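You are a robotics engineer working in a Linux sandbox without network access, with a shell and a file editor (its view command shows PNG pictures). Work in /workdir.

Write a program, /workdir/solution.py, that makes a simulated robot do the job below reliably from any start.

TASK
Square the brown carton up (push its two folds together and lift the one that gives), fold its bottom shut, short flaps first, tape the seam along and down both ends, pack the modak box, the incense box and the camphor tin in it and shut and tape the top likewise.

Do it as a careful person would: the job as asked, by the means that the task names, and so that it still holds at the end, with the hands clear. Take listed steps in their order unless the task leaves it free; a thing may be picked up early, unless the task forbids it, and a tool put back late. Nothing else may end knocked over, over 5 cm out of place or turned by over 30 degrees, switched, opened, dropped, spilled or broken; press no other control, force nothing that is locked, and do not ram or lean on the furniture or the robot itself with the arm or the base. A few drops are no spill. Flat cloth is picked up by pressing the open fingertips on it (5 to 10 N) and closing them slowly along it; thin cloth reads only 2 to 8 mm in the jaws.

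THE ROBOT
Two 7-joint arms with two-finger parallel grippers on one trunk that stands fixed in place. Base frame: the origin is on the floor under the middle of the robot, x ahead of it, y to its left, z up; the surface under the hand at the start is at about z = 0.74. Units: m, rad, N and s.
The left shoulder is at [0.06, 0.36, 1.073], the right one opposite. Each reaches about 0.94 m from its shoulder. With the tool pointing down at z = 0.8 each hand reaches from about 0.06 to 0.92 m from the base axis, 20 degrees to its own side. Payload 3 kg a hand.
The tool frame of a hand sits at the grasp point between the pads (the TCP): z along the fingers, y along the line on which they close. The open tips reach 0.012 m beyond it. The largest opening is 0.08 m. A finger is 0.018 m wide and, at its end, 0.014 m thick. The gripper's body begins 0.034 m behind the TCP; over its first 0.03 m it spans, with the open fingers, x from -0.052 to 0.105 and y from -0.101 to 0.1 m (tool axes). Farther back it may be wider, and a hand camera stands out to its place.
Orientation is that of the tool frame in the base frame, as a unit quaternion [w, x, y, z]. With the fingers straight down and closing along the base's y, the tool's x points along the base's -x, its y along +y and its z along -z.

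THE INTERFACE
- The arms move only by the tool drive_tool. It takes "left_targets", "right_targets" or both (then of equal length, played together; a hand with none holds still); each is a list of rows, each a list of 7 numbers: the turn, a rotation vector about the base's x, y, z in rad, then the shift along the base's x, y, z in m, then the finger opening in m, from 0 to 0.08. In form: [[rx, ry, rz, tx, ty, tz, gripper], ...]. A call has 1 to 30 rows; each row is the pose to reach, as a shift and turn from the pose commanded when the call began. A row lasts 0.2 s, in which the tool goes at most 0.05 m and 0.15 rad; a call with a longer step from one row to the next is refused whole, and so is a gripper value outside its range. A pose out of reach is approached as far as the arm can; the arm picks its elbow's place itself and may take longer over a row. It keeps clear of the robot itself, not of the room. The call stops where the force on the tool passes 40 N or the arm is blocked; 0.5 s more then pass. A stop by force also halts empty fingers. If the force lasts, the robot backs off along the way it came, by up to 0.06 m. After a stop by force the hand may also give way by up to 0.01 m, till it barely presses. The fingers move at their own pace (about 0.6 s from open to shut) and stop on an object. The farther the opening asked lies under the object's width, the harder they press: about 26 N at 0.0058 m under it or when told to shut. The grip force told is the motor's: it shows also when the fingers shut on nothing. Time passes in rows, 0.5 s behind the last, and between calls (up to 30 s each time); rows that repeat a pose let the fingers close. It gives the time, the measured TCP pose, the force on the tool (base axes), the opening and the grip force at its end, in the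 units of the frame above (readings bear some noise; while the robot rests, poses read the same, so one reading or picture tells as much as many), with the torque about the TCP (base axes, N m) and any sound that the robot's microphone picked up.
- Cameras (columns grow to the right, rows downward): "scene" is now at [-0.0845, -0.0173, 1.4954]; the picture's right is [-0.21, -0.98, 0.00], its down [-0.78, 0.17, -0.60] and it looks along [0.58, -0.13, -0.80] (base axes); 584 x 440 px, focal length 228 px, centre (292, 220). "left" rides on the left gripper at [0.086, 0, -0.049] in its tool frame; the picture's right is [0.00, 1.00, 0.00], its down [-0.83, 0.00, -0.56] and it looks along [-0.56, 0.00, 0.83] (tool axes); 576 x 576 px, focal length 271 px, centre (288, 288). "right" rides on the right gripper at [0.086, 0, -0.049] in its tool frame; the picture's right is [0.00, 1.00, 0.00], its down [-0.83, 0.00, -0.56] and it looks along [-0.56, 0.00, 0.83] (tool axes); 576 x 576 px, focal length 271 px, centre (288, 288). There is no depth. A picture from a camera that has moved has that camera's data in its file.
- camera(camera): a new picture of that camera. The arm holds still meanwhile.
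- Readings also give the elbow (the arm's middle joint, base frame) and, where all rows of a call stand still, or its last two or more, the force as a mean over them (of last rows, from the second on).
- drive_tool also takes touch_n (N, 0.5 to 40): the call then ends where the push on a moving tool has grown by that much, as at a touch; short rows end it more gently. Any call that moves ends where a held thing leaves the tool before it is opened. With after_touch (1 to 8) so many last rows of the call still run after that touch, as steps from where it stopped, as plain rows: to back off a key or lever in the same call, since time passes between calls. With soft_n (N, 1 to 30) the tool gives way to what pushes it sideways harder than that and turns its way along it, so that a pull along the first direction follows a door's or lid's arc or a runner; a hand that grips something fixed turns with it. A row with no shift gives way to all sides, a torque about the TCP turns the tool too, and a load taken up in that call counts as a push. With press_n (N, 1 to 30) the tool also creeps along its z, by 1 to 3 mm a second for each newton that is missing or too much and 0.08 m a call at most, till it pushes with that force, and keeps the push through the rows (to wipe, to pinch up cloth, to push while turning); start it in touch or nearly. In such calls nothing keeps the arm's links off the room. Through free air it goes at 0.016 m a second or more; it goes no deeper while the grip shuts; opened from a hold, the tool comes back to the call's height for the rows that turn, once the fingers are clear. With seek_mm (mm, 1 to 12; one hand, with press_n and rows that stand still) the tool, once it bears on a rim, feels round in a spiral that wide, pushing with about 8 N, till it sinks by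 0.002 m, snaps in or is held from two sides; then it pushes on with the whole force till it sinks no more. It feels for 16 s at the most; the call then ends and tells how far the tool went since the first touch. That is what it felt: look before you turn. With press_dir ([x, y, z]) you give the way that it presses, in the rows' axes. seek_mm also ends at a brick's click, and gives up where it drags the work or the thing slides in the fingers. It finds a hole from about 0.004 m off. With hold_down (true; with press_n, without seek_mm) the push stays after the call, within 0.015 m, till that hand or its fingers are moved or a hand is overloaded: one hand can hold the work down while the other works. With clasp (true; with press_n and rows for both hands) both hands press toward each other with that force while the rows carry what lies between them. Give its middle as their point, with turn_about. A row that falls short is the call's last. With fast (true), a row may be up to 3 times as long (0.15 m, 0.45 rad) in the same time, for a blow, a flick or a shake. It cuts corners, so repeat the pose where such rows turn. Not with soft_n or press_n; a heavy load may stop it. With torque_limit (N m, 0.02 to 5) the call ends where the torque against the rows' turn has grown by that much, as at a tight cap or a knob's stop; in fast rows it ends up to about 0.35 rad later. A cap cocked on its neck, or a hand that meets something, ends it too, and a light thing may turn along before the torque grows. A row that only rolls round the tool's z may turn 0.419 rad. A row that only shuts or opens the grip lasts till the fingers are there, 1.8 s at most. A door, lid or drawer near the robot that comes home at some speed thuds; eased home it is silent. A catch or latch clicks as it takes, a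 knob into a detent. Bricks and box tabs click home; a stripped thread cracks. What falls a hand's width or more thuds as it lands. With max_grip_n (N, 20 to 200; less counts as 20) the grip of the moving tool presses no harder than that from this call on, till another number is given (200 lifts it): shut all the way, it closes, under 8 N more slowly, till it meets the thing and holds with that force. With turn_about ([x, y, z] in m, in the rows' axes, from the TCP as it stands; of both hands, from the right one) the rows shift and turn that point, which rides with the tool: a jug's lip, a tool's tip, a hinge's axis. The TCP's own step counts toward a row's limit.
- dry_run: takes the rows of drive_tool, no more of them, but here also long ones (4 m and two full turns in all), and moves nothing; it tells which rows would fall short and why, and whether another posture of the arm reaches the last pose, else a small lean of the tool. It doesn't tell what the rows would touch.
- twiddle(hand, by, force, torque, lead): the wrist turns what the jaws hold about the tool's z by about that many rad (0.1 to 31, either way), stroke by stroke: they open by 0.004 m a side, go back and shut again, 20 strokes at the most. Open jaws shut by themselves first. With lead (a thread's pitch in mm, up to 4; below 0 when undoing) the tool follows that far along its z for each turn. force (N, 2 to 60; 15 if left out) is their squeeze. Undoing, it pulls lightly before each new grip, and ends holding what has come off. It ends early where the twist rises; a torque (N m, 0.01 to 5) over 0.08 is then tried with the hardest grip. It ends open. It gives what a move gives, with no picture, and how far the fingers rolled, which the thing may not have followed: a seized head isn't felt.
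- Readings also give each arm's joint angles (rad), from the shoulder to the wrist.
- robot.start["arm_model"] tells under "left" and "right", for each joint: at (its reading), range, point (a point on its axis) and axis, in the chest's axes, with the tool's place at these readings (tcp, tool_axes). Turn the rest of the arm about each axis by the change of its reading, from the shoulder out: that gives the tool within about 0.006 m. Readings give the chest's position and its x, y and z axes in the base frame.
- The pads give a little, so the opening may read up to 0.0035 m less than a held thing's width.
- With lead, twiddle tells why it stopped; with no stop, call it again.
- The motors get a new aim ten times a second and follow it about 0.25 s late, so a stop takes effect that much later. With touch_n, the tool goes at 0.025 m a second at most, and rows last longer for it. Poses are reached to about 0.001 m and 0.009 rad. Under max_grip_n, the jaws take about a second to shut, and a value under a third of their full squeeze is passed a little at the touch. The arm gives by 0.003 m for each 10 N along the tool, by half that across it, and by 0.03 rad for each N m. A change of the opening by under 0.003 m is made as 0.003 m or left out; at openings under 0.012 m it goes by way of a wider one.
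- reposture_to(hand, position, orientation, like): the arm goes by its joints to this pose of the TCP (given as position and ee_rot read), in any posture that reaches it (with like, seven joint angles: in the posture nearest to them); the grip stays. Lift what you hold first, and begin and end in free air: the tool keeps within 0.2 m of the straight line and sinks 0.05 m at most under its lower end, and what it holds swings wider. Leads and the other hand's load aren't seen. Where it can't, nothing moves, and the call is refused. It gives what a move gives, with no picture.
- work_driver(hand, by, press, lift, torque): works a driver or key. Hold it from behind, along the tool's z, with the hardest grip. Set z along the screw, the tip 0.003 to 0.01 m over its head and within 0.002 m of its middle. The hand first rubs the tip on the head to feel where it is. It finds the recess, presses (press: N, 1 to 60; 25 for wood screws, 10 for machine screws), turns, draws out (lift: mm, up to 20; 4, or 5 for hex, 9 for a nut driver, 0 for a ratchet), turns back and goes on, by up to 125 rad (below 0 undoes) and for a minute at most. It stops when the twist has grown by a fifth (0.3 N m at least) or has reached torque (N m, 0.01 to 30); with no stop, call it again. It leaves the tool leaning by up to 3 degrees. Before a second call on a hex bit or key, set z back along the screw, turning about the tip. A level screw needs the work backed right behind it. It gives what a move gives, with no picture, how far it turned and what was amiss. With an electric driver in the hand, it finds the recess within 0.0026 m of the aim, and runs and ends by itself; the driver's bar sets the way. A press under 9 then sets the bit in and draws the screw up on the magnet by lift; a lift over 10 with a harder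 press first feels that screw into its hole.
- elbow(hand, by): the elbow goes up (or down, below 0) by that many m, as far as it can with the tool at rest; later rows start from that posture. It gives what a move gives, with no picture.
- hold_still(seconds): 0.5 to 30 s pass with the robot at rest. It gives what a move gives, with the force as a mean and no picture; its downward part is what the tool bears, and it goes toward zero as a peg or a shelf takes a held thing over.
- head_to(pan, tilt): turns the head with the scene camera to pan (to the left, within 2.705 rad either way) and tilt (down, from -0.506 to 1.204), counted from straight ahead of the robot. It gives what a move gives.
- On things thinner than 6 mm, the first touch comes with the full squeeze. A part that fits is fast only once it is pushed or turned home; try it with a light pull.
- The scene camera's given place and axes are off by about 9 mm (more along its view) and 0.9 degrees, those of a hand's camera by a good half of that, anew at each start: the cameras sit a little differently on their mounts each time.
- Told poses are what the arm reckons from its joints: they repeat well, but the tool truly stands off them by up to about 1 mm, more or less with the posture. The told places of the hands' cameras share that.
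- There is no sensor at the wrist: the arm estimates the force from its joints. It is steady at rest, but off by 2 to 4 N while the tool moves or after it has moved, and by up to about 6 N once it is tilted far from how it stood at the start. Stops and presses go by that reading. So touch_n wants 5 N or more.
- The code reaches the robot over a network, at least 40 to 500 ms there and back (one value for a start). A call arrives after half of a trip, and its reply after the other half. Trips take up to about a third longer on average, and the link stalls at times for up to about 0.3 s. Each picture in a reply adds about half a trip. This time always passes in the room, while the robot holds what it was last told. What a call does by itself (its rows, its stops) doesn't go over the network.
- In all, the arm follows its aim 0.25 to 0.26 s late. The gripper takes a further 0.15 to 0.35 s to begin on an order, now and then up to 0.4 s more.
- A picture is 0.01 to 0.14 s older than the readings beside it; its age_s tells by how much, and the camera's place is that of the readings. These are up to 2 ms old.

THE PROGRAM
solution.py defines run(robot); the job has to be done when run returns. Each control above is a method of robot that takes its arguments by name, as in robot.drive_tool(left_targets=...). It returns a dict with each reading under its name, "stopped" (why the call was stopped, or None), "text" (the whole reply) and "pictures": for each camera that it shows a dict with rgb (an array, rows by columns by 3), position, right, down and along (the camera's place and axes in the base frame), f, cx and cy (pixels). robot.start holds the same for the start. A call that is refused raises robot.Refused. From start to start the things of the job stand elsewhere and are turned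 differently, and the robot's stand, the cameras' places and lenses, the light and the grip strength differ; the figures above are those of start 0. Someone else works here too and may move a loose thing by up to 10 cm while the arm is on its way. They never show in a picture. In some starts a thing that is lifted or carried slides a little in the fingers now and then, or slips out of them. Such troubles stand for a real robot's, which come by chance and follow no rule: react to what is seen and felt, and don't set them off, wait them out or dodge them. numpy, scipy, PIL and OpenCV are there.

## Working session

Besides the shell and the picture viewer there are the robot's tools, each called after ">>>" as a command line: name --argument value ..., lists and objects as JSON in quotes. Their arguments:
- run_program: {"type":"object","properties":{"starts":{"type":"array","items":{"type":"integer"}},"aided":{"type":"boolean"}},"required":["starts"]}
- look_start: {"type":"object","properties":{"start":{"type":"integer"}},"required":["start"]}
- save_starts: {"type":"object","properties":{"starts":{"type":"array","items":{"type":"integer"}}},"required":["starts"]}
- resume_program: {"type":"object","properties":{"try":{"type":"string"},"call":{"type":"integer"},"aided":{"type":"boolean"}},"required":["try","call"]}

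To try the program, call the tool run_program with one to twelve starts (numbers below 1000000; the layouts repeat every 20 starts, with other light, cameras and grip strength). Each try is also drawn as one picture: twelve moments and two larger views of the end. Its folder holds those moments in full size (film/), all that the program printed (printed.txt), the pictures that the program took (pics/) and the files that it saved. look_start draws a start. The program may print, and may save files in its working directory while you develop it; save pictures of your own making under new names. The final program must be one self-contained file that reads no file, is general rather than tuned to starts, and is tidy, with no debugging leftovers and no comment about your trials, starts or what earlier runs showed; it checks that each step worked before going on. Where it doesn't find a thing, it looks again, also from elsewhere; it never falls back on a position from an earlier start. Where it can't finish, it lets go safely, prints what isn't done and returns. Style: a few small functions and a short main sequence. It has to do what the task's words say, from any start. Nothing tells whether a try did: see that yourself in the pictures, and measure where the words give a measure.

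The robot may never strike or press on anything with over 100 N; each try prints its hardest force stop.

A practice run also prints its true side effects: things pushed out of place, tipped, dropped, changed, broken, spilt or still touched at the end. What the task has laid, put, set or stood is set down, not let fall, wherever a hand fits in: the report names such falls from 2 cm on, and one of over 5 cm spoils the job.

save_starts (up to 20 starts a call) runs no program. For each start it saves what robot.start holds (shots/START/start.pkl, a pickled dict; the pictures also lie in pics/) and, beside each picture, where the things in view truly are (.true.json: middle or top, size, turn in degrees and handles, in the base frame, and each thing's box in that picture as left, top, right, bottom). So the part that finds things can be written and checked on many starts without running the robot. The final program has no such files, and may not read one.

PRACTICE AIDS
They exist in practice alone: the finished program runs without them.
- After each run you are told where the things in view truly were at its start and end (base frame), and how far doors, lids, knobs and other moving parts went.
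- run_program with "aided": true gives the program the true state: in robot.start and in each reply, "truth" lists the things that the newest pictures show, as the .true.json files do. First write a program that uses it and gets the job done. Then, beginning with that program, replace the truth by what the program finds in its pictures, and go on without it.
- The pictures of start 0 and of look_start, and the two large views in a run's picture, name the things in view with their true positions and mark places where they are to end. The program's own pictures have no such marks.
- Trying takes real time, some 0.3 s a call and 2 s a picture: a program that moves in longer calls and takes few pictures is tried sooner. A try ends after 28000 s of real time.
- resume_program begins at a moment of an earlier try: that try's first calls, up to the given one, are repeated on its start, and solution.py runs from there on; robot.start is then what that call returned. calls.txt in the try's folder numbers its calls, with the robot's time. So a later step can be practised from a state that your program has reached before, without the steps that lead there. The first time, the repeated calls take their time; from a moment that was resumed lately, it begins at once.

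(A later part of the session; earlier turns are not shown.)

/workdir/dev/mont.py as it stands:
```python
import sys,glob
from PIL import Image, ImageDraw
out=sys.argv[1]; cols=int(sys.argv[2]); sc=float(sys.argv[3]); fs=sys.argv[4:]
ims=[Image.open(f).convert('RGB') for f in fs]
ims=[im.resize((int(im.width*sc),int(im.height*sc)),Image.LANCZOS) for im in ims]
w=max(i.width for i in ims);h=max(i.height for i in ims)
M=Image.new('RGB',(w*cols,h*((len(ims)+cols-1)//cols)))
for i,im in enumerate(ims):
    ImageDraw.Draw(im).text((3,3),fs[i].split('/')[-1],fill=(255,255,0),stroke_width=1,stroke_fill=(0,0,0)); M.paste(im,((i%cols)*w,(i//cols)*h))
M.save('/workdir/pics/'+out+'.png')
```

>>> run_program --starts '[35,26,32,20]' --aided true

```text
start 35: the program ran to its end; ended at 779 s after 458 calls; force stops 1, the hardest at 40 N; side effects: none; picture: runs/064_start35/film.png
truly, at the start (base frame, m): brown carton middle [0.459, -0.13, 0.742], turned -90.0 degrees; modak box middle [0.37, 0.11, 0.76], turned -90.0 degrees; brown carton inside top [0.417, -0.13, 0.813], turned -90.0 degrees; incense box middle [0.47, 0.11, 0.755], turned -90.0 degrees; camphor tin middle [0.57, 0.11, 0.757], turned -90.0 degrees; brown carton back wall middle [0.459, -0.27, 0.751], turned to 178.0 degrees (shut 90.0, open 0.0); brown carton back bottom flap middle [0.376, -0.27, 0.751], turned to 0.0 degrees (shut 90.0, open 0.0); brown carton back top flap middle [0.543, -0.27, 0.751], turned to 0.0 degrees (shut 90.0, open 0.0); brown carton front bottom flap middle [0.376, -0.13, 0.742], turned to 0.0 degrees (shut 90.0, open 0.0); brown carton left wall middle [0.459, -0.1, 0.748], turned to 2.0 degrees (shut 90.0, open 0.0); brown carton front top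 flap middle [0.543, -0.13, 0.742], turned to 0.0 degrees (shut 90.0, open 0.0); brown carton left bottom flap middle [0.38, -0.1, 0.748], turned to 0.0 degrees (shut 90.0, open 0.0); red tape gun middle [0.47, -0.5, 0.769], turned 10.0 degrees; brown carton left top flap middle [0.539, -0.1, 0.748], turned to 0.0 degrees (shut 90.0, open 0.0); carton leaflet middle [0.76, -0.18, 0.873], turned -90.0 degrees
truly, at the end (base frame, m): brown carton middle [0.442, -0.208, 0.79], turned -124.0 degrees; red tape gun middle [0.467, -0.498, 0.769], turned 10.0 degrees; brown carton right top flap middle [0.342, -0.224, 0.834], turned to 89.9 degrees (shut 90.0, open 0.0); brown carton left top flap middle [0.419, -0.116, 0.834], turned to 89.9 degrees (shut 90.0, open 0.0); brown carton right wall middle [0.323, -0.254, 0.79], turned to 87.5 degrees (shut 90.0, open 0.0); brown carton left wall middle [0.438, -0.086, 0.79], turned to 87.5 degrees (shut 90.0, open 0.0); brown carton front top flap middle [0.412, -0.188, 0.838], turned to 90.3 degrees (shut 90.0, open 0.0); brown carton back top flap middle [0.349, -0.152, 0.838], turned to 90.3 degrees (shut 90.0, open 0.0)
truly, parts that move: brown carton back wall turns from 90 (shut) to 0 (open) degrees: 178 at the start, 45 to 178 on the way, 92.5 at the end; brown carton back bottom flap turns from 90 (shut) to 0 (open) degrees: 0 at the start, -10.9 to 90.3 on the way, 90 at the end; brown carton back top flap turns from 90 (shut) to 0 (open) degrees: 0 at the start, -95.5 to 90.3 on the way, 90.3 at the end; brown carton front bottom flap turns from 90 (shut) to 0 (open) degrees: 0 at the start, -1.1 to 90.3 on the way, 90 at the end; brown carton left wall turns from 90 (shut) to 0 (open) degrees: 2 at the start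, 2 to 135 on the way, 87.5 at the end; brown carton front top flap turns from 90 (shut) to 0 (open) degrees: 0 at the start, -98 to 90.4 on the way, 90.3 at the end; brown carton left bottom flap turns from 90 (shut) to 0 (open) degrees: 0 at the start, -6.3 to 106.8 on the way, 89.7 at the end; brown carton left top flap turns from 90 (shut) to 0 (open) degrees: 0 at the start, -1.4 to 104.2 on the way, 89.9 at the end
151 MISHAP stopped in row 6 (right hand): the held thing left the tool; the commanded pose is now the
353 MISHAP stopped in row 3 (right hand): the force on the tool passed its limit at 40 N (the reading
The carton is packed and taped.

start 26: the program ran to its end; ended at 308 s after 186 calls; force stops 0; side effects: tape gun is still touched; picture: runs/064_start26/film.png
truly, at the start (base frame, m): brown carton middle [0.385, -0.109, 0.742], turned -91.0 degrees; modak box middle [0.305, 0.196, 0.76], turned -77.0 degrees; brown carton inside top [0.343, -0.107, 0.813], turned -91.0 degrees; incense box middle [0.386, 0.178, 0.755], turned -94.0 degrees; camphor tin middle [0.511, 0.123, 0.757], turned -80.0 degrees; carton leaflet middle [0.693, -0.1, 0.873], turned -82.0 degrees; brown carton back top flap middle [0.465, -0.251, 0.751], turned to 0.0 degrees (shut 90.0, open 0.0); brown carton front top flap middle [0.469, -0.111, 0.742], turned to 0.0 degrees (shut 90.0, open 0.0); brown carton left top flap middle [0.466, -0.08, 0.748], turned to 0.0 degrees (shut 90.0, open 0.0); brown carton back wall middle [0.382, -0.248, 0.751], turned to 178.0 degrees (shut 90.0, open 0.0); brown carton left wall middle [0.386, -0.078, 0.748], turned to 2.0 degrees (shut 90.0, open 0.0); red tape gun middle [0.433, -0.449, 0.769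], turned 10.0 degrees; brown carton back bottom flap middle [0.298, -0.246, 0.751], turned to 0.0 degrees (shut 90.0, open 0.0); brown carton front bottom flap middle [0.301, -0.106, 0.742], turned to 0.0 degrees (shut 90.0, open 0.0); brown carton left bottom flap middle [0.306, -0.076, 0.748], turned to 0.0 degrees (shut 90.0, open 0.0)
truly, at the end (base frame, m): brown carton middle [0.305, -0.143, 0.859], turned -123.0 degrees; modak box middle [0.305, 0.196, 0.76], turned -77.0 degrees; brown carton inside top [0.364, -0.183, 0.901], turned -123.0 degrees; incense box middle [0.386, 0.178, 0.755], turned -94.0 degrees; camphor tin middle [0.511, 0.123, 0.757], turned -80.0 degrees; red tape gun middle [0.482, -0.024, 1.077], turned -138.0 degrees; brown carton back bottom flap middle [0.397, -0.212, 0.929], turned to 52.8 degrees (shut 90.0, open 0.0); brown carton front bottom flap middle [0.328, -0.159, 0.929], turned to 52.8 degrees (shut 90.0, open 0.0); brown carton right bottom flap middle [0.328, -0.241, 0.904], turned to 88.7 degrees (shut 90.0, open 0.0); brown carton left bottom flap middle [0.398, -0.129, 0.904], turned to 88.7 degrees (shut 90.0, open 0.0); brown carton back wall middle [0.421, -0.227, 0.859], turned to 92.7 degrees (shut 90.0, open 0.0); brown carton right wall middle [0.307, -0.27, 0.859], turned to 87.3 degrees (shut 90.0, open 0.0); brown carton back top flap middle [0.421, -0.227, 0.775], turned to -0.0 degrees (shut 90.0, open 0.0); brown carton front top flap middle [0.305, -0.144, 0.775], turned to 1.4 degrees (shut 90.0, open 0.0); carton leaflet middle [0.693, -0.1, 0.873], turned -82.0 degrees
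truly, parts that move: brown carton back top flap turns from 90 (shut) to 0 (open) degrees: 0 at the start, -1.3 to 1.3 on the way, -0 at the end; brown carton front top flap turns from 90 (shut) to 0 (open) degrees: 0 at the start, 0 to 9.9 on the way, 1.4 at the end; brown carton left top flap turns from 90 (shut) to 0 (open) degrees: 0 at the start, -1.1 to 0 on the way, -1.1 at the end; brown carton back wall turns from 90 (shut) to 0 (open) degrees: 178 at the start, 45 to 178 on the way, 92.7 at the end; brown carton left wall turns from 90 (shut) to 0 (open) degrees: 2 at the start, 2 to 135 on the way, 87.3 at the end; brown carton back bottom flap turns from 90 (shut) to 0 (open) degrees: 0 at the start, -9.4 to 90.3 on the way, 52.8 at the end; brown carton front bottom flap turns from 90 (shut) to 0 (open) degrees: 0 at the start, -1.1 to 90.3 on the way, 52.8 at the end; brown carton left bottom flap turns from 90 (shut) to 0 (open) degrees: 0 at the start, -7.4 to 107.9 on the way, 88.7 at the end
180 MISHAP the roller does not find the carton
Stopped: it found no way there; nothing moved. Not done: tape the bottom, turn the carton over, pack the modak box, pack the incense box, pack the camphor tin, fold the top, tape the top, put the tape gun back.

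start 32: the program ran to its end; ended at 423 s after 228 calls; force stops 0; side effects: none; picture: runs/064_start32/film.png
truly, at the start (base frame, m): brown carton middle [0.562, -0.044, 0.742], turned -96.0 degrees; modak box middle [0.482, 0.168, 0.76], turned -89.0 degrees; brown carton inside top [0.52, -0.04, 0.813], turned -96.0 degrees; incense box middle [0.558, 0.148, 0.755], turned -79.0 degrees; camphor tin middle [0.688, 0.172, 0.757], turned -123.0 degrees; brown carton back top flap middle [0.631, -0.192, 0.751], turned to 0.0 degrees (shut 90.0, open 0.0); carton leaflet middle [0.858, -0.105, 0.873], turned -100.0 degrees; brown carton back wall middle [0.548, -0.183, 0.751], turned to 178.0 degrees (shut 90.0, open 0.0); brown carton front top flap middle [0.646, -0.052, 0.742], turned to 0.0 degrees (shut 90.0, open 0.0); brown carton left top flap middle [0.645, -0.022, 0.748], turned to 0.0 degrees (shut 90.0, open 0.0); brown carton left wall middle [0.565, -0.014, 0.748], turned to 2.0 degrees (shut 90.0, open 0.0); brown carton back bottom flap middle [0.465, -0.175, 0.751], turned to 0.0 degrees (shut 90.0, open 0.0); brown carton front bottom flap middle [0.479, -0.035, 0.742], turned to 0.0 degrees (shut 90.0, open 0.0); brown carton left bottom flap middle [0.486, -0.006, 0.748], turned to 0.0 degrees (shut 90.0, open 0.0); red tape gun middle [0.556, -0.453, 0.769], turned 19.0 degrees
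truly, at the end (base frame, m): brown carton middle [0.434, -0.119, 0.859], turned -89.0 degrees; modak box middle [0.482, 0.168, 0.76], turned -89.0 degrees; brown carton inside top [0.505, -0.118, 0.901], turned -89.0 degrees; incense box middle [0.558, 0.148, 0.755], turned -79.0 degrees; camphor tin middle [0.688, 0.172, 0.757], turned -123.0 degrees; brown carton right bottom flap middle [0.508, -0.187, 0.903], turned to 89.9 degrees (shut 90.0, open 0.0); brown carton left bottom flap middle [0.503, -0.055, 0.903], turned to 89.9 degrees (shut 90.0, open 0.0); brown carton back bottom flap middle [0.542, -0.124, 0.907], turned to 90.2 degrees (shut 90.0, open 0.0); brown carton front bottom flap middle [0.469, -0.119, 0.907], turned to 90.3 degrees (shut 90.0, open 0.0); brown carton right wall middle [0.507, -0.223, 0.859], turned to 87.4 degrees (shut 90.0, open 0.0); brown carton left wall middle [0.504, -0.019, 0.859], turned to 87.4 degrees (shut 90.0, open 0.0); brown carton back wall middle [0.577, -0.123, 0.859], turned to 92.6 degrees (shut 90.0, open 0.0); brown carton right top flap middle [0.507, -0.223, 0.779], turned to 0.8 degrees (shut 90.0, open 0.0); brown carton left top flap middle [0.504, -0.019, 0.779], turned to -1.2 degrees (shut 90.0, open 0.0); brown carton front top flap middle [0.435, -0.119, 0.775], turned to 1.6 degrees (shut 90.0, open 0.0); red tape gun middle [0.546, -0.459, 0.769], turned 18.0 degrees
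truly, parts that move: brown carton back top flap turns from 90 (shut) to 0 (open) degrees: 0 at the start, -1.3 to 0.9 on the way, 0.9 at the end; brown carton back wall turns from 90 (shut) to 0 (open) degrees: 178 at the start, 45 to 178 on the way, 92.6 at the end; brown carton front top flap turns from 90 (shut) to 0 (open) degrees: 0 at the start, 0 to 9.2 on the way, 1.6 at the end; brown carton left top flap turns from 90 (shut) to 0 (open) degrees: 0 at the start, -1.4 to 0 on the way, -1.2 at the end; brown carton left wall turns from 90 (shut) to 0 (open) degrees: 2 at the start, 2 to 135 on the way, 87.4 at the end; brown carton back bottom flap turns from 90 (shut) to 0 (open) degrees: 0 at the start, -10.7 to 90.4 on the way, 90.2 at the end; brown carton front bottom flap turns from 90 (shut) to 0 (open) degrees: 0 at the start, -2.4 to 90.4 on the way, 90.3 at the end; brown carton left bottom flap turns from 90 (shut) to 0 (open) degrees: 0 at the start, -7.2 to 106.8 on the way, 89.9 at the end
Stopped: the carton does not look as it should. Not done: turn the carton over, pack the modak box, pack the incense box, pack the camphor tin, fold the top, tape the top, put the tape gun back.

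start 20: the program ran to its end; ended at 476 s after 288 calls; force stops 2, the hardest at 47 N; side effects: none; picture: runs/064_start20/film.png
truly, at the start (base frame, m): brown carton middle [0.503, -0.228, 0.742], turned -122.0 degrees; modak box middle [0.385, 0.013, 0.76], turned -107.0 degrees; brown carton inside top [0.468, -0.206, 0.813], turned -122.0 degrees; incense box middle [0.523, -0.026, 0.755], turned -90.0 degrees; camphor tin middle [0.592, -0.018, 0.757], turned -87.0 degrees; brown carton back top flap middle [0.499, -0.391, 0.751], turned to 0.0 degrees (shut 90.0, open 0.0); red tape gun middle [0.509, -0.581, 0.769], turned 19.0 degrees; brown carton back wall middle [0.428, -0.346, 0.751], turned to 178.0 degrees (shut 90.0, open 0.0); brown carton front top flap middle [0.574, -0.273, 0.742], turned to 0.0 degrees (shut 90.0, open 0.0); brown carton left top flap middle [0.587, -0.246, 0.748], turned to 0.0 degrees (shut 90.0, open 0.0); brown carton left wall middle [0.519, -0.203, 0.748], turned to 2.0 degrees (shut 90.0, open 0.0); brown carton back bottom flap middle [0.357, -0.301, 0.751], turned to 0.0 degrees (shut 90.0, open 0.0); carton leaflet middle [0.857, -0.265, 0.873], turned -94.0 degrees; brown carton front bottom flap middle [0.432, -0.183, 0.742], turned to 0.0 degrees (shut 90.0, open 0.0); brown carton left bottom flap middle [0.452, -0.16, 0.748], turned to 0.0 degrees (shut 90.0, open 0.0)
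truly, at the end (base frame, m): brown carton middle [0.536, -0.278, 0.79], turned -91.0 degrees; modak box middle [0.466, -0.323, 0.767], turned -91.0 degrees; brown carton inside top [0.464, -0.277, 0.748], turned -91.0 degrees; incense box middle [0.523, -0.026, 0.755], turned -90.0 degrees; camphor tin middle [0.592, -0.018, 0.757], turned -87.0 degrees; brown carton right top flap middle [0.463, -0.381, 0.87], turned to 1.4 degrees (shut 90.0, open 0.0); brown carton back top flap middle [0.366, -0.281, 0.862], turned to -46.8 degrees (shut 90.0, open 0.0); brown carton front top flap middle [0.563, -0.278, 0.861], turned to -49.3 degrees (shut 90.0, open 0.0); brown carton left top flap middle [0.466, -0.177, 0.87], turned to -1.1 degrees (shut 90.0, open 0.0); brown carton right wall middle [0.463, -0.381, 0.79], turned to 87.5 degrees (shut 90.0, open 0.0); brown carton back wall middle [0.392, -0.281, 0.79], turned to 92.5 degrees (shut 90.0, open 0.0); brown carton left wall middle [0.466, -0.178, 0.79], turned to 87.5 degrees (shut 90.0, open 0.0); brown carton right bottom flap middle [0.462, -0.346, 0.745], turned to 89.8 degrees (shut 90.0, open 0.0); brown carton back bottom flap middle [0.428, -0.282, 0.742], turned to 90.0 degrees (shut 90.0, open 0.0); brown carton front bottom flap middle [0.5, -0.277, 0.742], turned to 90.1 degrees (shut 90.0, open 0.0); brown carton left bottom flap middle [0.467, -0.213, 0.745], turned to 89.8 degrees (shut 90.0, open 0.0)
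truly, parts that move: brown carton back top flap turns from 90 (shut) to 0 (open) degrees: 0 at the start, -95.1 to 2.5 on the way, -46.8 at the end; brown carton back wall turns from 90 (shut) to 0 (open) degrees: 178 at the start, 45 to 178 on the way, 92.5 at the end; brown carton front top flap turns from 90 (shut) to 0 (open) degrees: 0 at the start, -99.6 to 8.5 on the way, -49.3 at the end; brown carton left top flap turns from 90 (shut) to 0 (open) degrees: 0 at the start, -1.4 to 0.5 on the way, -1.1 at the end; brown carton left wall turns from 90 (shut) to 0 (open) degrees: 2 at the start, 2 to 135 on the way, 87.5 at the end; brown carton back bottom flap turns from 90 (shut) to 0 (open) degrees: 0 at the start, -12 to 90.3 on the way, 90 at the end; brown carton front bottom flap turns from 90 (shut) to 0 (open) degrees: 0 at the start, -1.9 to 90.3 on the way, 90.1 at the end; brown carton left bottom flap turns from 90 (shut) to 0 (open) degrees: 0 at the start, -9.1 to 108.9 on the way, 89.8 at the end
53 MISHAP stopped in row 26 (left hand): the force on the tool passed its limit at 42 N (the reading
227 MISHAP stopped in row 6 (right hand): the force on the tool passed its limit at 47 N (the reading
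Stopped: a pose is out of reach. Not done: pack the modak box, pack the incense box, pack the camphor tin, fold the top, tape the top, put the tape gun back.
```

```bash
cd /workdir/runs; cat > ../dev/lg.sh <<'EOT'
#!/bin/bash
# lg.sh run_start [from regex]
grep -v '^   [.q]' /workdir/runs/$1/log.txt | sed -n "/${2:-.}/,\$p" | cut -c1-${3:-230}
EOT
chmod +x ../dev/lg.sh; ../dev/lg.sh 064_start35 | grep -v '^  see'
```

```text
  box 33 0.459 -0.199 -0.4 top0.013 a2 [] q 94 94 (0.459,-0.130,0.742,0) 
slide 33-40 F8/12
  box 47 0.461 -0.155 0.1 top0.013 a2 [] q 93 93 15 20 (0.461,-0.156,0.746,1) 
square_up 47-56 F27/26
  box 63 0.460 -0.190 -0.6 top0.013 a37 [] q 84 84 15 18 (0.460,-0.177,0.786,-0) rw=38
stand_upt 63-73 F15/4
  box 80 0.465 -0.161 -1.0 top0.167 a40 [-2. -2. -3. -4.] q 11 12 78 7 (0.465,-0.161,0.859,-1) rw=39
set_squar 80-87 F17/18
  box 94 0.462 -0.163 -0.4 top0.167 a87 [-1. -1. -1. -4.] q 6 17 71 85 (0.462,-0.164,0.859,-0) rw=88
fold_shor 94-98 F6/4
  box 105 0.461 -0.162 -0.1 top0.167 a87 [-1. -0. 49. 52.] q 76 78 58 37 40 (0.460,-0.163,0.859,1) lbf=54 rbf=54 rw=88
fold_long 105-120 F11/18
  box 127 0.460 -0.164 -0.9 top0.167 a87 [ 53.  43. 152.  81.] q 55 60 71 84 84 (0.460,-0.165,0.859,-1) bbf=43 fbf=53 lbf=89 rbf=88 rw=87
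slide 127-132 F12/13 r(0.1, 4)
  box 139 0.381 -0.169 -35.5 top0.167 a88 [53. 52. 79. 81.] q 86 86 (0.380,-0.169,0.859,-35) bbf=50 fbf=52 ftf=5 lbf=89 rbf=88 rw=88
  held 150 red tape gun [-49.  17.  18.  38.  -0. -14.] w0.0218
  !! [151] l [0.42 0.2  1.08] F[1. 1. 0.] T-0.31 w0.0800 r [ 0.482 -0.516  0.85 ] F[-2. -0. -2.] T0.13 w0.0000 (0.380,-0.169,0.859,-35) bbf=50 fbf=52 ftf=5 lbf=8 stopped in row 6 (right hand): the held thing left the tool; the com
  !q [ 0.46 -0.48 -0.04  2.53 -0.02  1.09 -0.61] [-0.5   0.16  0.26  2.62  1.1   0.11 -1.5 ]
take_gun 147-151 F2/4 G44
MISHAP stopped in row 6 (right hand): the held thing left the tool; the commanded pose is now the measured one
  box 162 0.380 -0.170 -35.5 top0.167 a88 [53. 52. 79. 80.] q 85 85 (0.380,-0.169,0.859,-35) bbf=50 fbf=52 ftf=5 lbf=89 rbf=88 rw=88
take_gun 170-174 F2/6 G44
tape_seam 174-209 F20/13 l(0.01, 1) 184:rr 192:r 197:rrr 198:r 199:rr 202:r 203:r 204:snap
lay_gun 209-213 F3/6
  box 220 0.380 -0.166 -34.9 top0.167 a87 [82. 84. 77. 90.] q 77 78 (0.378,-0.167,0.859,-35) bbf=90 fbf=90 ftf=5 lbf=90 rbf=90 rw=88
slide 220-225 F10/13 r(0.11, 4)
  box 232 0.459 -0.154 -0.5 top0.167 a88 [83. 87. 81. 81.] q 74 73 58 57 71 (0.459,-0.155,0.859,0) bbf=90 fbf=90 lbf=90 rbf=90 rw=88
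turn_over 232-243 F14/13
  box 250 0.463 -0.154 -3.2 top0.098 a92 [ 2.  3. -0.  1.] q 72 62 51 41 83 (0.463,-0.154,0.790,-3) bbf=90 fbf=90 lbf=90 rbf=90 rw=88
spread_lo 250-254 F9/13
  box 261 0.463 -0.154 -0.8 top0.098 a92 [-48. -53.  -1.   0.] q 37 81 67 50 42 (0.463,-0.154,0.790,-0) btf=-47 fbf=90 ftf=-48 lbf=90 rbf=90 rw=88
content modak box 0.0
  held 273 modak box [ 1. -0. 21.] w0.0547
pack 269-278 F16/4
  box 285 0.462 -0.153 -0.8 top0.098 a92 [-48. -52.  -1.   0.] q 85 (0.462,-0.153,0.790,-0) bbf=90 btf=-47 fbf=90 ftf=-48 lbf=90 rbf=90 rw=88
content modak box 54.913525
content incense box 0.0
  held 297 incense box [ 1. -1.  5.] w0.0435
pack 293-302 F16/4
  box 309 0.461 -0.153 -0.9 top0.098 a92 [-47. -52.  -1.   0.] q 84 (0.462,-0.153,0.790,-0) bbf=90 btf=-47 fbf=90 ftf=-48 lbf=90 rbf=90 rw=88
content incense box 22.669823
content camphor tin 0.0
  held 321 camphor tin [ 2.  0. 20.] w0.0470
pack 317-326 F17/4
  box 333 0.461 -0.153 -0.8 top0.098 a92 [-48. -53.  -1.   1.] q 85 (0.462,-0.153,0.790,-0) bbf=90 btf=-47 fbf=90 ftf=-48 lbf=90 rbf=90 rw=88
content camphor tin 7.6609616
fold_shor 333-337 F9/18
  box 344 0.462 -0.148 -1.1 top0.098 a92 [-47. -52.  53.  50.] q 71 84 67 71 84 66 49 49 (0.462,-0.148,0.790,-1) btf=-47 fbf=90 ftf=-48 lbf=90 ltf=52 rbf=90 rtf=52 rw=88
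  !! [353] l [ 0.437 -0.02   0.862] F[1. 1. 1.] T0.20 w0.0134 r [ 0.43  -0.172  0.855] F[-1. -1.  5.] T0.14 w0.0794 (0.458,-0.158,0.790,-0) bbf=90 btf=89 fbf=90 ftf=- stopped in row 3 (right hand): the force on the tool passed its
  !q [0.41 0.54 0.02 2.34 1.88 1.44 1.34] [ 0.29  0.06  0.07  2.74 -0.88  0.13 -1.9 ]
fold_long 344-353 F11/7
MISHAP stopped in row 3 (right hand): the force on the tool passed its limit at 40 N (the readings are from after the stop); the commanded pose is now the measured one
  box 364 0.465 -0.159 -1.3 top0.098 a92 [ 43. -51.  83.  84.] q 54 63 87 74 86 87 66 61 (0.465,-0.159,0.790,-1) bbf=90 btf=42 fbf=90 ftf=-48 lbf=90 ltf=83 rbf=90 rtf=88 rw=88
fold_long 364-380 F9/18
  box 387 0.460 -0.158 -1.2 top0.098 a93 [52. 41. 89. 79.] q 34 37 62 78 86 89 89 82 (0.460,-0.159,0.790,-0) btf=51 fbf=90 ftf=40 lbf=90 ltf=88 rbf=90 rtf=89 rw=88
slide 387-393 F13/17 r(0.1, 4)
  box 400 0.381 -0.170 -34.9 top0.098 a93 [51. 49. 78. 78.] q 89 89 (0.380,-0.170,0.790,-34) btf=51 ftf=48 lbf=90 ltf=88 rtf=89 rw=88
take_gun 408-412 F2/5 G44
tape_seam 412-440 F20/15 l(0.08, 1) 419:r 420:snap, rr 425:r 429:rrr 430:r 431:rr 433:r 434:rsnap, r 435:snap
lay_gun 440-444 F3/4
  box 451 0.382 -0.170 -34.9 top0.098 a93 [83. 84. 78. 69.] q 80 80 (0.381,-0.170,0.790,-34) btf=90 ftf=90 ltf=90 rtf=90 rw=88
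END 455
```

```bash
cd /workdir/runs; for s in 26 32 20; do echo == $s; ../dev/lg.sh 064_start$s | grep -v '^  see'| grep -v '^content' | awk '!/^  box/ || /FAIL/' ; done; grep -A1 '\[1[678][0-9]\]' 064_start26/log.txt | grep -v '^   q' | grep -v '^--' | cut -c1-175 | tail -22
```

```text
== 26
slide 33-40 F8/12 r(0.12, 4)
square_up 47-56 F25/28
stand_upt 63-73 F18/3
set_squar 80-87 F18/16 r(0.11, 4)
fold_shor 94-98 F9/7
fold_shor 105-109 F5/6
fold_long 116-131 F10/15
slide 138-144 F13/15 r(0.11, 4)
  held 162 red tape gun [-50.  17.  18.  38.  -1. -14.] w0.0219
  held 163 red tape gun [-49.  17.  22.  36.  -0. -16.] w0.0219
take_gun 159-163 F4/6 G23
  held 177 red tape gun [-48.  21.  22.  35.  -3. -16.] w0.0230
tape_seam 163-180 F21/7
MISHAP the roller does not find the carton
  held 181 red tape gun [-50.  18.  22.  35.   1. -15.] w0.0219
  REFUSED 183 reposture_to it found no way there; nothing moved
END 183
== 32
slide 33-41 F11/10
square_up 48-57 F25/25
stand_upt 64-74 F11/2
set_squar 81-88 F16/15
fold_shor 95-99 F6/7
fold_long 106-121 F11/16
slide 128-134 F11/14
  held 152 red tape gun [-49.  17.  19.  38.   0. -13.] w0.0218
take_gun 149-153 F2/5 G41
tape_seam 153-187 F20/21 162:rr 165:r 170:r 175:rrr 177:rrr 179:r 181:r 182:snap
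lay_gun 187-191 F3/3
slide 198-204 F11/15
  box FAILED 225 57 47 47 46 59 57 46 36 46 59 56 58 45 45 58 56 46 38 48 59 56 59 45 45 60 57 44 33 45 60
END 225
== 20
slide 33-40 F10/10
  !! [53] l [ 0.465 -0.131  0.754] F[-3.  4.  2.] T0.03 w0.0497 r [ 0.459 -0.473  0.85 ] F[ 1. -4.  0.] T0.19 w0.0499 (0.391,-0.236,0.771,-1)  stopped in row 26 (left hand): the force on the tool passed its limit at 42 N (the read
  !q [ 0.71  0.75  0.16  1.89 -0.1   0.44 -0.67] [ 0.08  0.08 -0.34  2.68  0.07  0.38 -1.88]
square_up 47-53 F26/24
MISHAP stopped in row 26 (left hand): the force on the tool passed its limit at 42 N (the readings are from after the stop); the commanded pose is now the measured one
square_up 64-73 F23/26
stand_upt 80-90 F17/2
set_squar 97-104 F15/14
fold_shor 111-115 F9/8
fold_long 122-138 F12/17 r(0.09, 4)
slide 145-152 F11/16
  held 170 red tape gun [-50.  18.  18.  38.  -0. -13.] w0.0218
take_gun 167-171 F2/6 G40
tape_seam 171-201 F21/14 182:rr 183:r 185:r 190:rrr 191:r 192:rr 195:rr 196:snap
lay_gun 201-205 F3/5
slide 212-218 F12/15
  !! [227] l [ 0.41  -0.234  0.924] F[-1.  2.  5.] T0.18 w0.0000 r [ 0.511 -0.326  0.924] F[3. 0. 2.] T-0.00 w0.0060 (0.460,-0.280,0.859,0) bbf=90 fbf=90 lbf=90 rbf=90 stopped in row 6 (right hand): the force on the tool passed it
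  !q [ 0.8   0.49  0.24  1.9   0.17  0.46 -0.72] [ 0.31 -0.03 -0.31  2.54  0.55  0.69 -2.01]
spread_lo 225-227 F6/3
MISHAP stopped in row 6 (right hand): the force on the tool passed its limit at 47 N (the readings are from after the stop); the commanded pose is now the measured one
turn_over 238-249 F11/14
spread_lo 256-260 F13/13
  held 279 modak box [ 2. -0. 22.] w0.0545
pack 275-284 F18/3
  !! [285] l [ 0.463 -0.322  1.012] F[ 0. -1.  2.] T-0.17 w0.0624 r [ 0.42 -0.52  1.08] F[-0.  3.  0.] T-0.05 w0.0797 (0.465,-0.279,0.790,-1) bbf=90 btf=-47 fbf=90 ftf= left hand out of reach, approached as far as the arm can: row
  !q [ 1.01  1.14  0.13  0.41 -0.12  1.59 -0.53] [-0.1  -0.5  -0.29  2.52 -0.16  1.1  -1.33]
  box FAILED 285
END 285
   . [161] l [0.42 0.2  1.08] F[-2. -0.  3.] T0.08 w0.0799 r [ 0.385 -0.476  0.769] F[-0.  0.  0.] T0.16 w0.0599 (0.379,-0.170,0.859,-35) bbf=51 fbf=53 lbf=89 rbf= 
   . [162] l [0.42 0.2  1.08] F[-2. -1.  3.] T0.15 w0.0799 r [ 0.385 -0.476  0.769] F[ 0.  0. -0.] T0.14 w0.0219 (0.379,-0.170,0.859,-35) bbf=51 fbf=53 lbf=89 rbf= 
   . [163] l [0.42 0.2  1.08] F[-2. -1.  2.] T0.07 w0.0799 r [ 0.453 -0.465  1.04 ] F[-2.  1. -5.] T-0.12 w0.0219 (0.379,-0.170,0.859,-35) bbf=51 fbf=53 lbf=89 rbf= 
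   . [164] l [ 0.315 -0.016  1.086] F[2. 1. 1.] T-0.03 w0.0799 r [ 0.453 -0.465  1.04 ] F[-2. -0. -4.] T-0.14 w0.0219 (0.379,-0.170,0.859,-35) bbf=51 fbf=53 lbf=89 rbf= 
   . [165] l [ 0.315 -0.016  1.086] F[ 1. -2.  2.] T0.12 w0.0799 r [0.516 0.016 1.036] F[-2.  0. -3.] T0.02 w0.0219 (0.379,-0.170,0.859,-35) bbf=51 fbf=53 lbf=89 rbf= 
   . [166] l [ 0.348 -0.208  0.976] F[-1. -0.  1.] T0.18 w0.0799 r [0.515 0.017 1.037] F[-2.  0. -4.] T0.02 w0.0219 (0.379,-0.170,0.859,-35) bbf=51 fbf=53 lbf=89 rbf= 
   . [167] l [ 0.349 -0.208  0.924] F[ 1. -2. 13.] T-0.11 w0.0788 r [0.516 0.017 1.037] F[-2.  0. -4.] T-0.01 w0.0219 (0.377,-0.168,0.859,-35) bbf=90 fbf=90 lbf=90 rbf= 
   . [168] l [ 0.35  -0.209  0.923] F[-0. -2. 17.] T-0.14 w0.0788 r [0.516 0.017 1.037] F[-2.  0. -4.] T-0.01 w0.0219 (0.378,-0.169,0.859,-35) bbf=90 fbf=90 lbf=90 rbf= 
   . [169] l [ 0.35  -0.209  0.923] F[ 0. -1. 19.] T-0.14 w0.0788 r [0.516 0.017 1.037] F[-2.  0. -4.] T-0.01 w0.0219 (0.378,-0.169,0.859,-35) bbf=90 fbf=90 lbf=90 rbf= 
   . [170] l [ 0.35  -0.209  0.923] F[-0. -1. 21.] T-0.11 w0.0788 r [0.516 0.017 1.037] F[-2.  0. -4.] T-0.01 w0.0219 (0.378,-0.169,0.859,-35) bbf=90 fbf=90 lbf=90 rbf= 
   . [171] l [ 0.35  -0.209  0.923] F[-0. -1. 21.] T-0.12 w0.0788 r [ 0.502 -0.003  1.037] F[-0. -0. -4.] T0.09 w0.0219 (0.378,-0.169,0.859,-35) bbf=90 fbf=90 lbf=90 rbf= 
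   . [172] l [ 0.35  -0.209  0.923] F[-0. -1. 21.] T-0.10 w0.0788 r [ 0.495 -0.013  1.034] F[-1.  2. -4.] T0.37 w0.0219 (0.378,-0.169,0.859,-35) bbf=90 fbf=90 lbf=90 rbf= 
   . [173] l [ 0.35  -0.209  0.923] F[-0. -1. 21.] T-0.09 w0.0791 r [ 0.493 -0.015  1.035] F[-1.  5. -5.] T0.58 w0.0221 (0.378,-0.169,0.859,-35) bbf=90 fbf=90 lbf=90 rbf= 
   . [174] l [ 0.35  -0.209  0.923] F[-0. -1. 21.] T-0.10 w0.0791 r [ 0.491 -0.018  1.035] F[-1.  5. -4.] T0.64 w0.0224 (0.378,-0.169,0.859,-35) bbf=90 fbf=90 lbf=90 rbf= 
   . [175] l [ 0.35  -0.209  0.923] F[-0. -1. 21.] T-0.09 w0.0791 r [ 0.49  -0.019  1.035] F[-1.  5. -4.] T0.68 w0.0227 (0.378,-0.169,0.859,-35) bbf=90 fbf=90 lbf=90 rbf= 
   . [176] l [ 0.35  -0.209  0.923] F[-1. -1. 21.] T-0.10 w0.0791 r [ 0.488 -0.021  1.035] F[-1.  4. -4.] T0.68 w0.0227 (0.378,-0.169,0.859,-35) bbf=90 fbf=90 lbf=90 rbf= 
   . [177] l [ 0.35  -0.209  0.923] F[-0. -1. 20.] T-0.11 w0.0791 r [ 0.488 -0.023  1.035] F[-1.  5. -3.] T0.70 w0.0230 (0.378,-0.169,0.859,-35) bbf=90 fbf=90 lbf=90 rbf= 
   . [178] l [ 0.35  -0.209  0.923] F[-0. -2. 21.] T-0.10 w0.0791 r [ 0.486 -0.024  1.035] F[-1.  6. -4.] T0.74 w0.0232 (0.378,-0.169,0.859,-35) bbf=90 fbf=90 lbf=90 rbf= 
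   . [179] l [ 0.35  -0.209  0.923] F[ 0. -2. 20.] T-0.09 w0.0791 r [ 0.485 -0.026  1.035] F[-2.  5. -4.] T0.81 w0.0235 (0.378,-0.169,0.859,-35) bbf=90 fbf=90 lbf=90 rbf= 
   . [180] l [ 0.35  -0.209  0.923] F[-0. -2. 21.] T-0.11 w0.0791 r [ 0.485 -0.027  1.035] F[-2.  5. -4.] T0.79 w0.0235 (0.378,-0.169,0.859,-35) bbf=90 fbf=90 lbf=90 rbf= 
   . [181] l [ 0.348 -0.208  1.012] F[-1. -1.  1.] T-0.09 w0.0799 r [ 0.483 -0.028  1.135] F[-2. -0. -4.] T0.03 w0.0219 (0.363,-0.185,0.859,-33) bbf=53 fbf=53 lbf=89 rbf= 
   . [182] l [ 0.349 -0.208  1.049] F[ 1.  0. -0.] T-0.10 w0.0799 r [ 0.483 -0.028  1.134] F[-1. -0. -5.] T0.03 w0.0219 (0.363,-0.185,0.859,-33) bbf=53 fbf=53 lbf=89 rbf= 
```

```bash
cd /workdir/runs; grep '^  box' 064_start26/log.txt | sed -n '6,8p' | cut -c1-170; grep '^  box' 064_start32/log.txt | tail -3| cut -c1-170; grep '^  box' 064_start20/log.txt | tail -5 | cut -c1-170; python3 ../dev/mont.py a 1 1.3 064_start35/see_{220,451}.png 064_start32/see_198.png
```

```text
  box 105 0.447 -0.125 1.5 top0.167 a87 [-0. -1. 12.  8.] q 68 66 39 38 41 69 67 42 38 34 (0.447,-0.126,0.859,1) lbf=54 rbf=54 rw=88
  box 116 0.447 -0.125 0.8 top0.167 a87 [-1. -1. 54. 52.] q 66 67 52 37 41 66 69 52 34 41 (0.447,-0.126,0.859,1) lbf=56 rbf=56 rw=88
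  box 138 0.448 -0.134 -0.9 top0.167 a87 [54. 43. 89. 87.] q 51 48 65 71 66 (0.447,-0.135,0.859,-0) bbf=43 fbf=53 lbf=89 rbf=88 rw=87
  box 141 0.451 -0.169 -35.9 top0.167 a88 [ 54.  51.  81. 123.] q 61 62 61 56 (0.452,-0.171,0.859,-34) bbf=51 fbf=53 lbf=89 rbf=89 rw=88
  box 198 0.453 -0.168 -35.0 top0.167 a87 [86. 84. 81. 84.] q 63 64 64 63 (0.453,-0.170,0.859,-34) bbf=90 fbf=90 lbf=90 rbf=90 rw=87
  box FAILED 225 57 47 47 46 59 57 46 36 46 59 56 58 45 45 58 56 46 38 48 59 56 59 45 45 60 57 44 33 45 60
  box 225 0.456 -0.279 0.1 top0.098 a87 [ 3. -3.  3. -1.] q 71 77 45 60 75 (0.459,-0.280,0.859,-0) bbf=90 fbf=90 lbf=90 rbf=90 rw=88
  box 238 0.463 -0.279 -0.2 top0.167 a88 [83. 86. 81. 81.] q 76 67 49 58 75 (0.463,-0.281,0.859,0) bbf=90 fbf=90 lbf=90 rbf=90 rw=88
  box 256 0.467 -0.279 -2.7 top0.098 a92 [ 1.  0. -0.  1.] q 79 61 61 41 81 (0.466,-0.280,0.790,-3) bbf=90 fbf=90 lbf=90 rbf=90 rw=88
  box 267 0.465 -0.280 -1.2 top0.098 a92 [-48. -52.  -1.   1.] q 38 83 69 51 40 (0.465,-0.280,0.790,-1) bbf=90 btf=-47 ftf=-49 lbf=90 rbf=90 rw=88
  box FAILED 285
```

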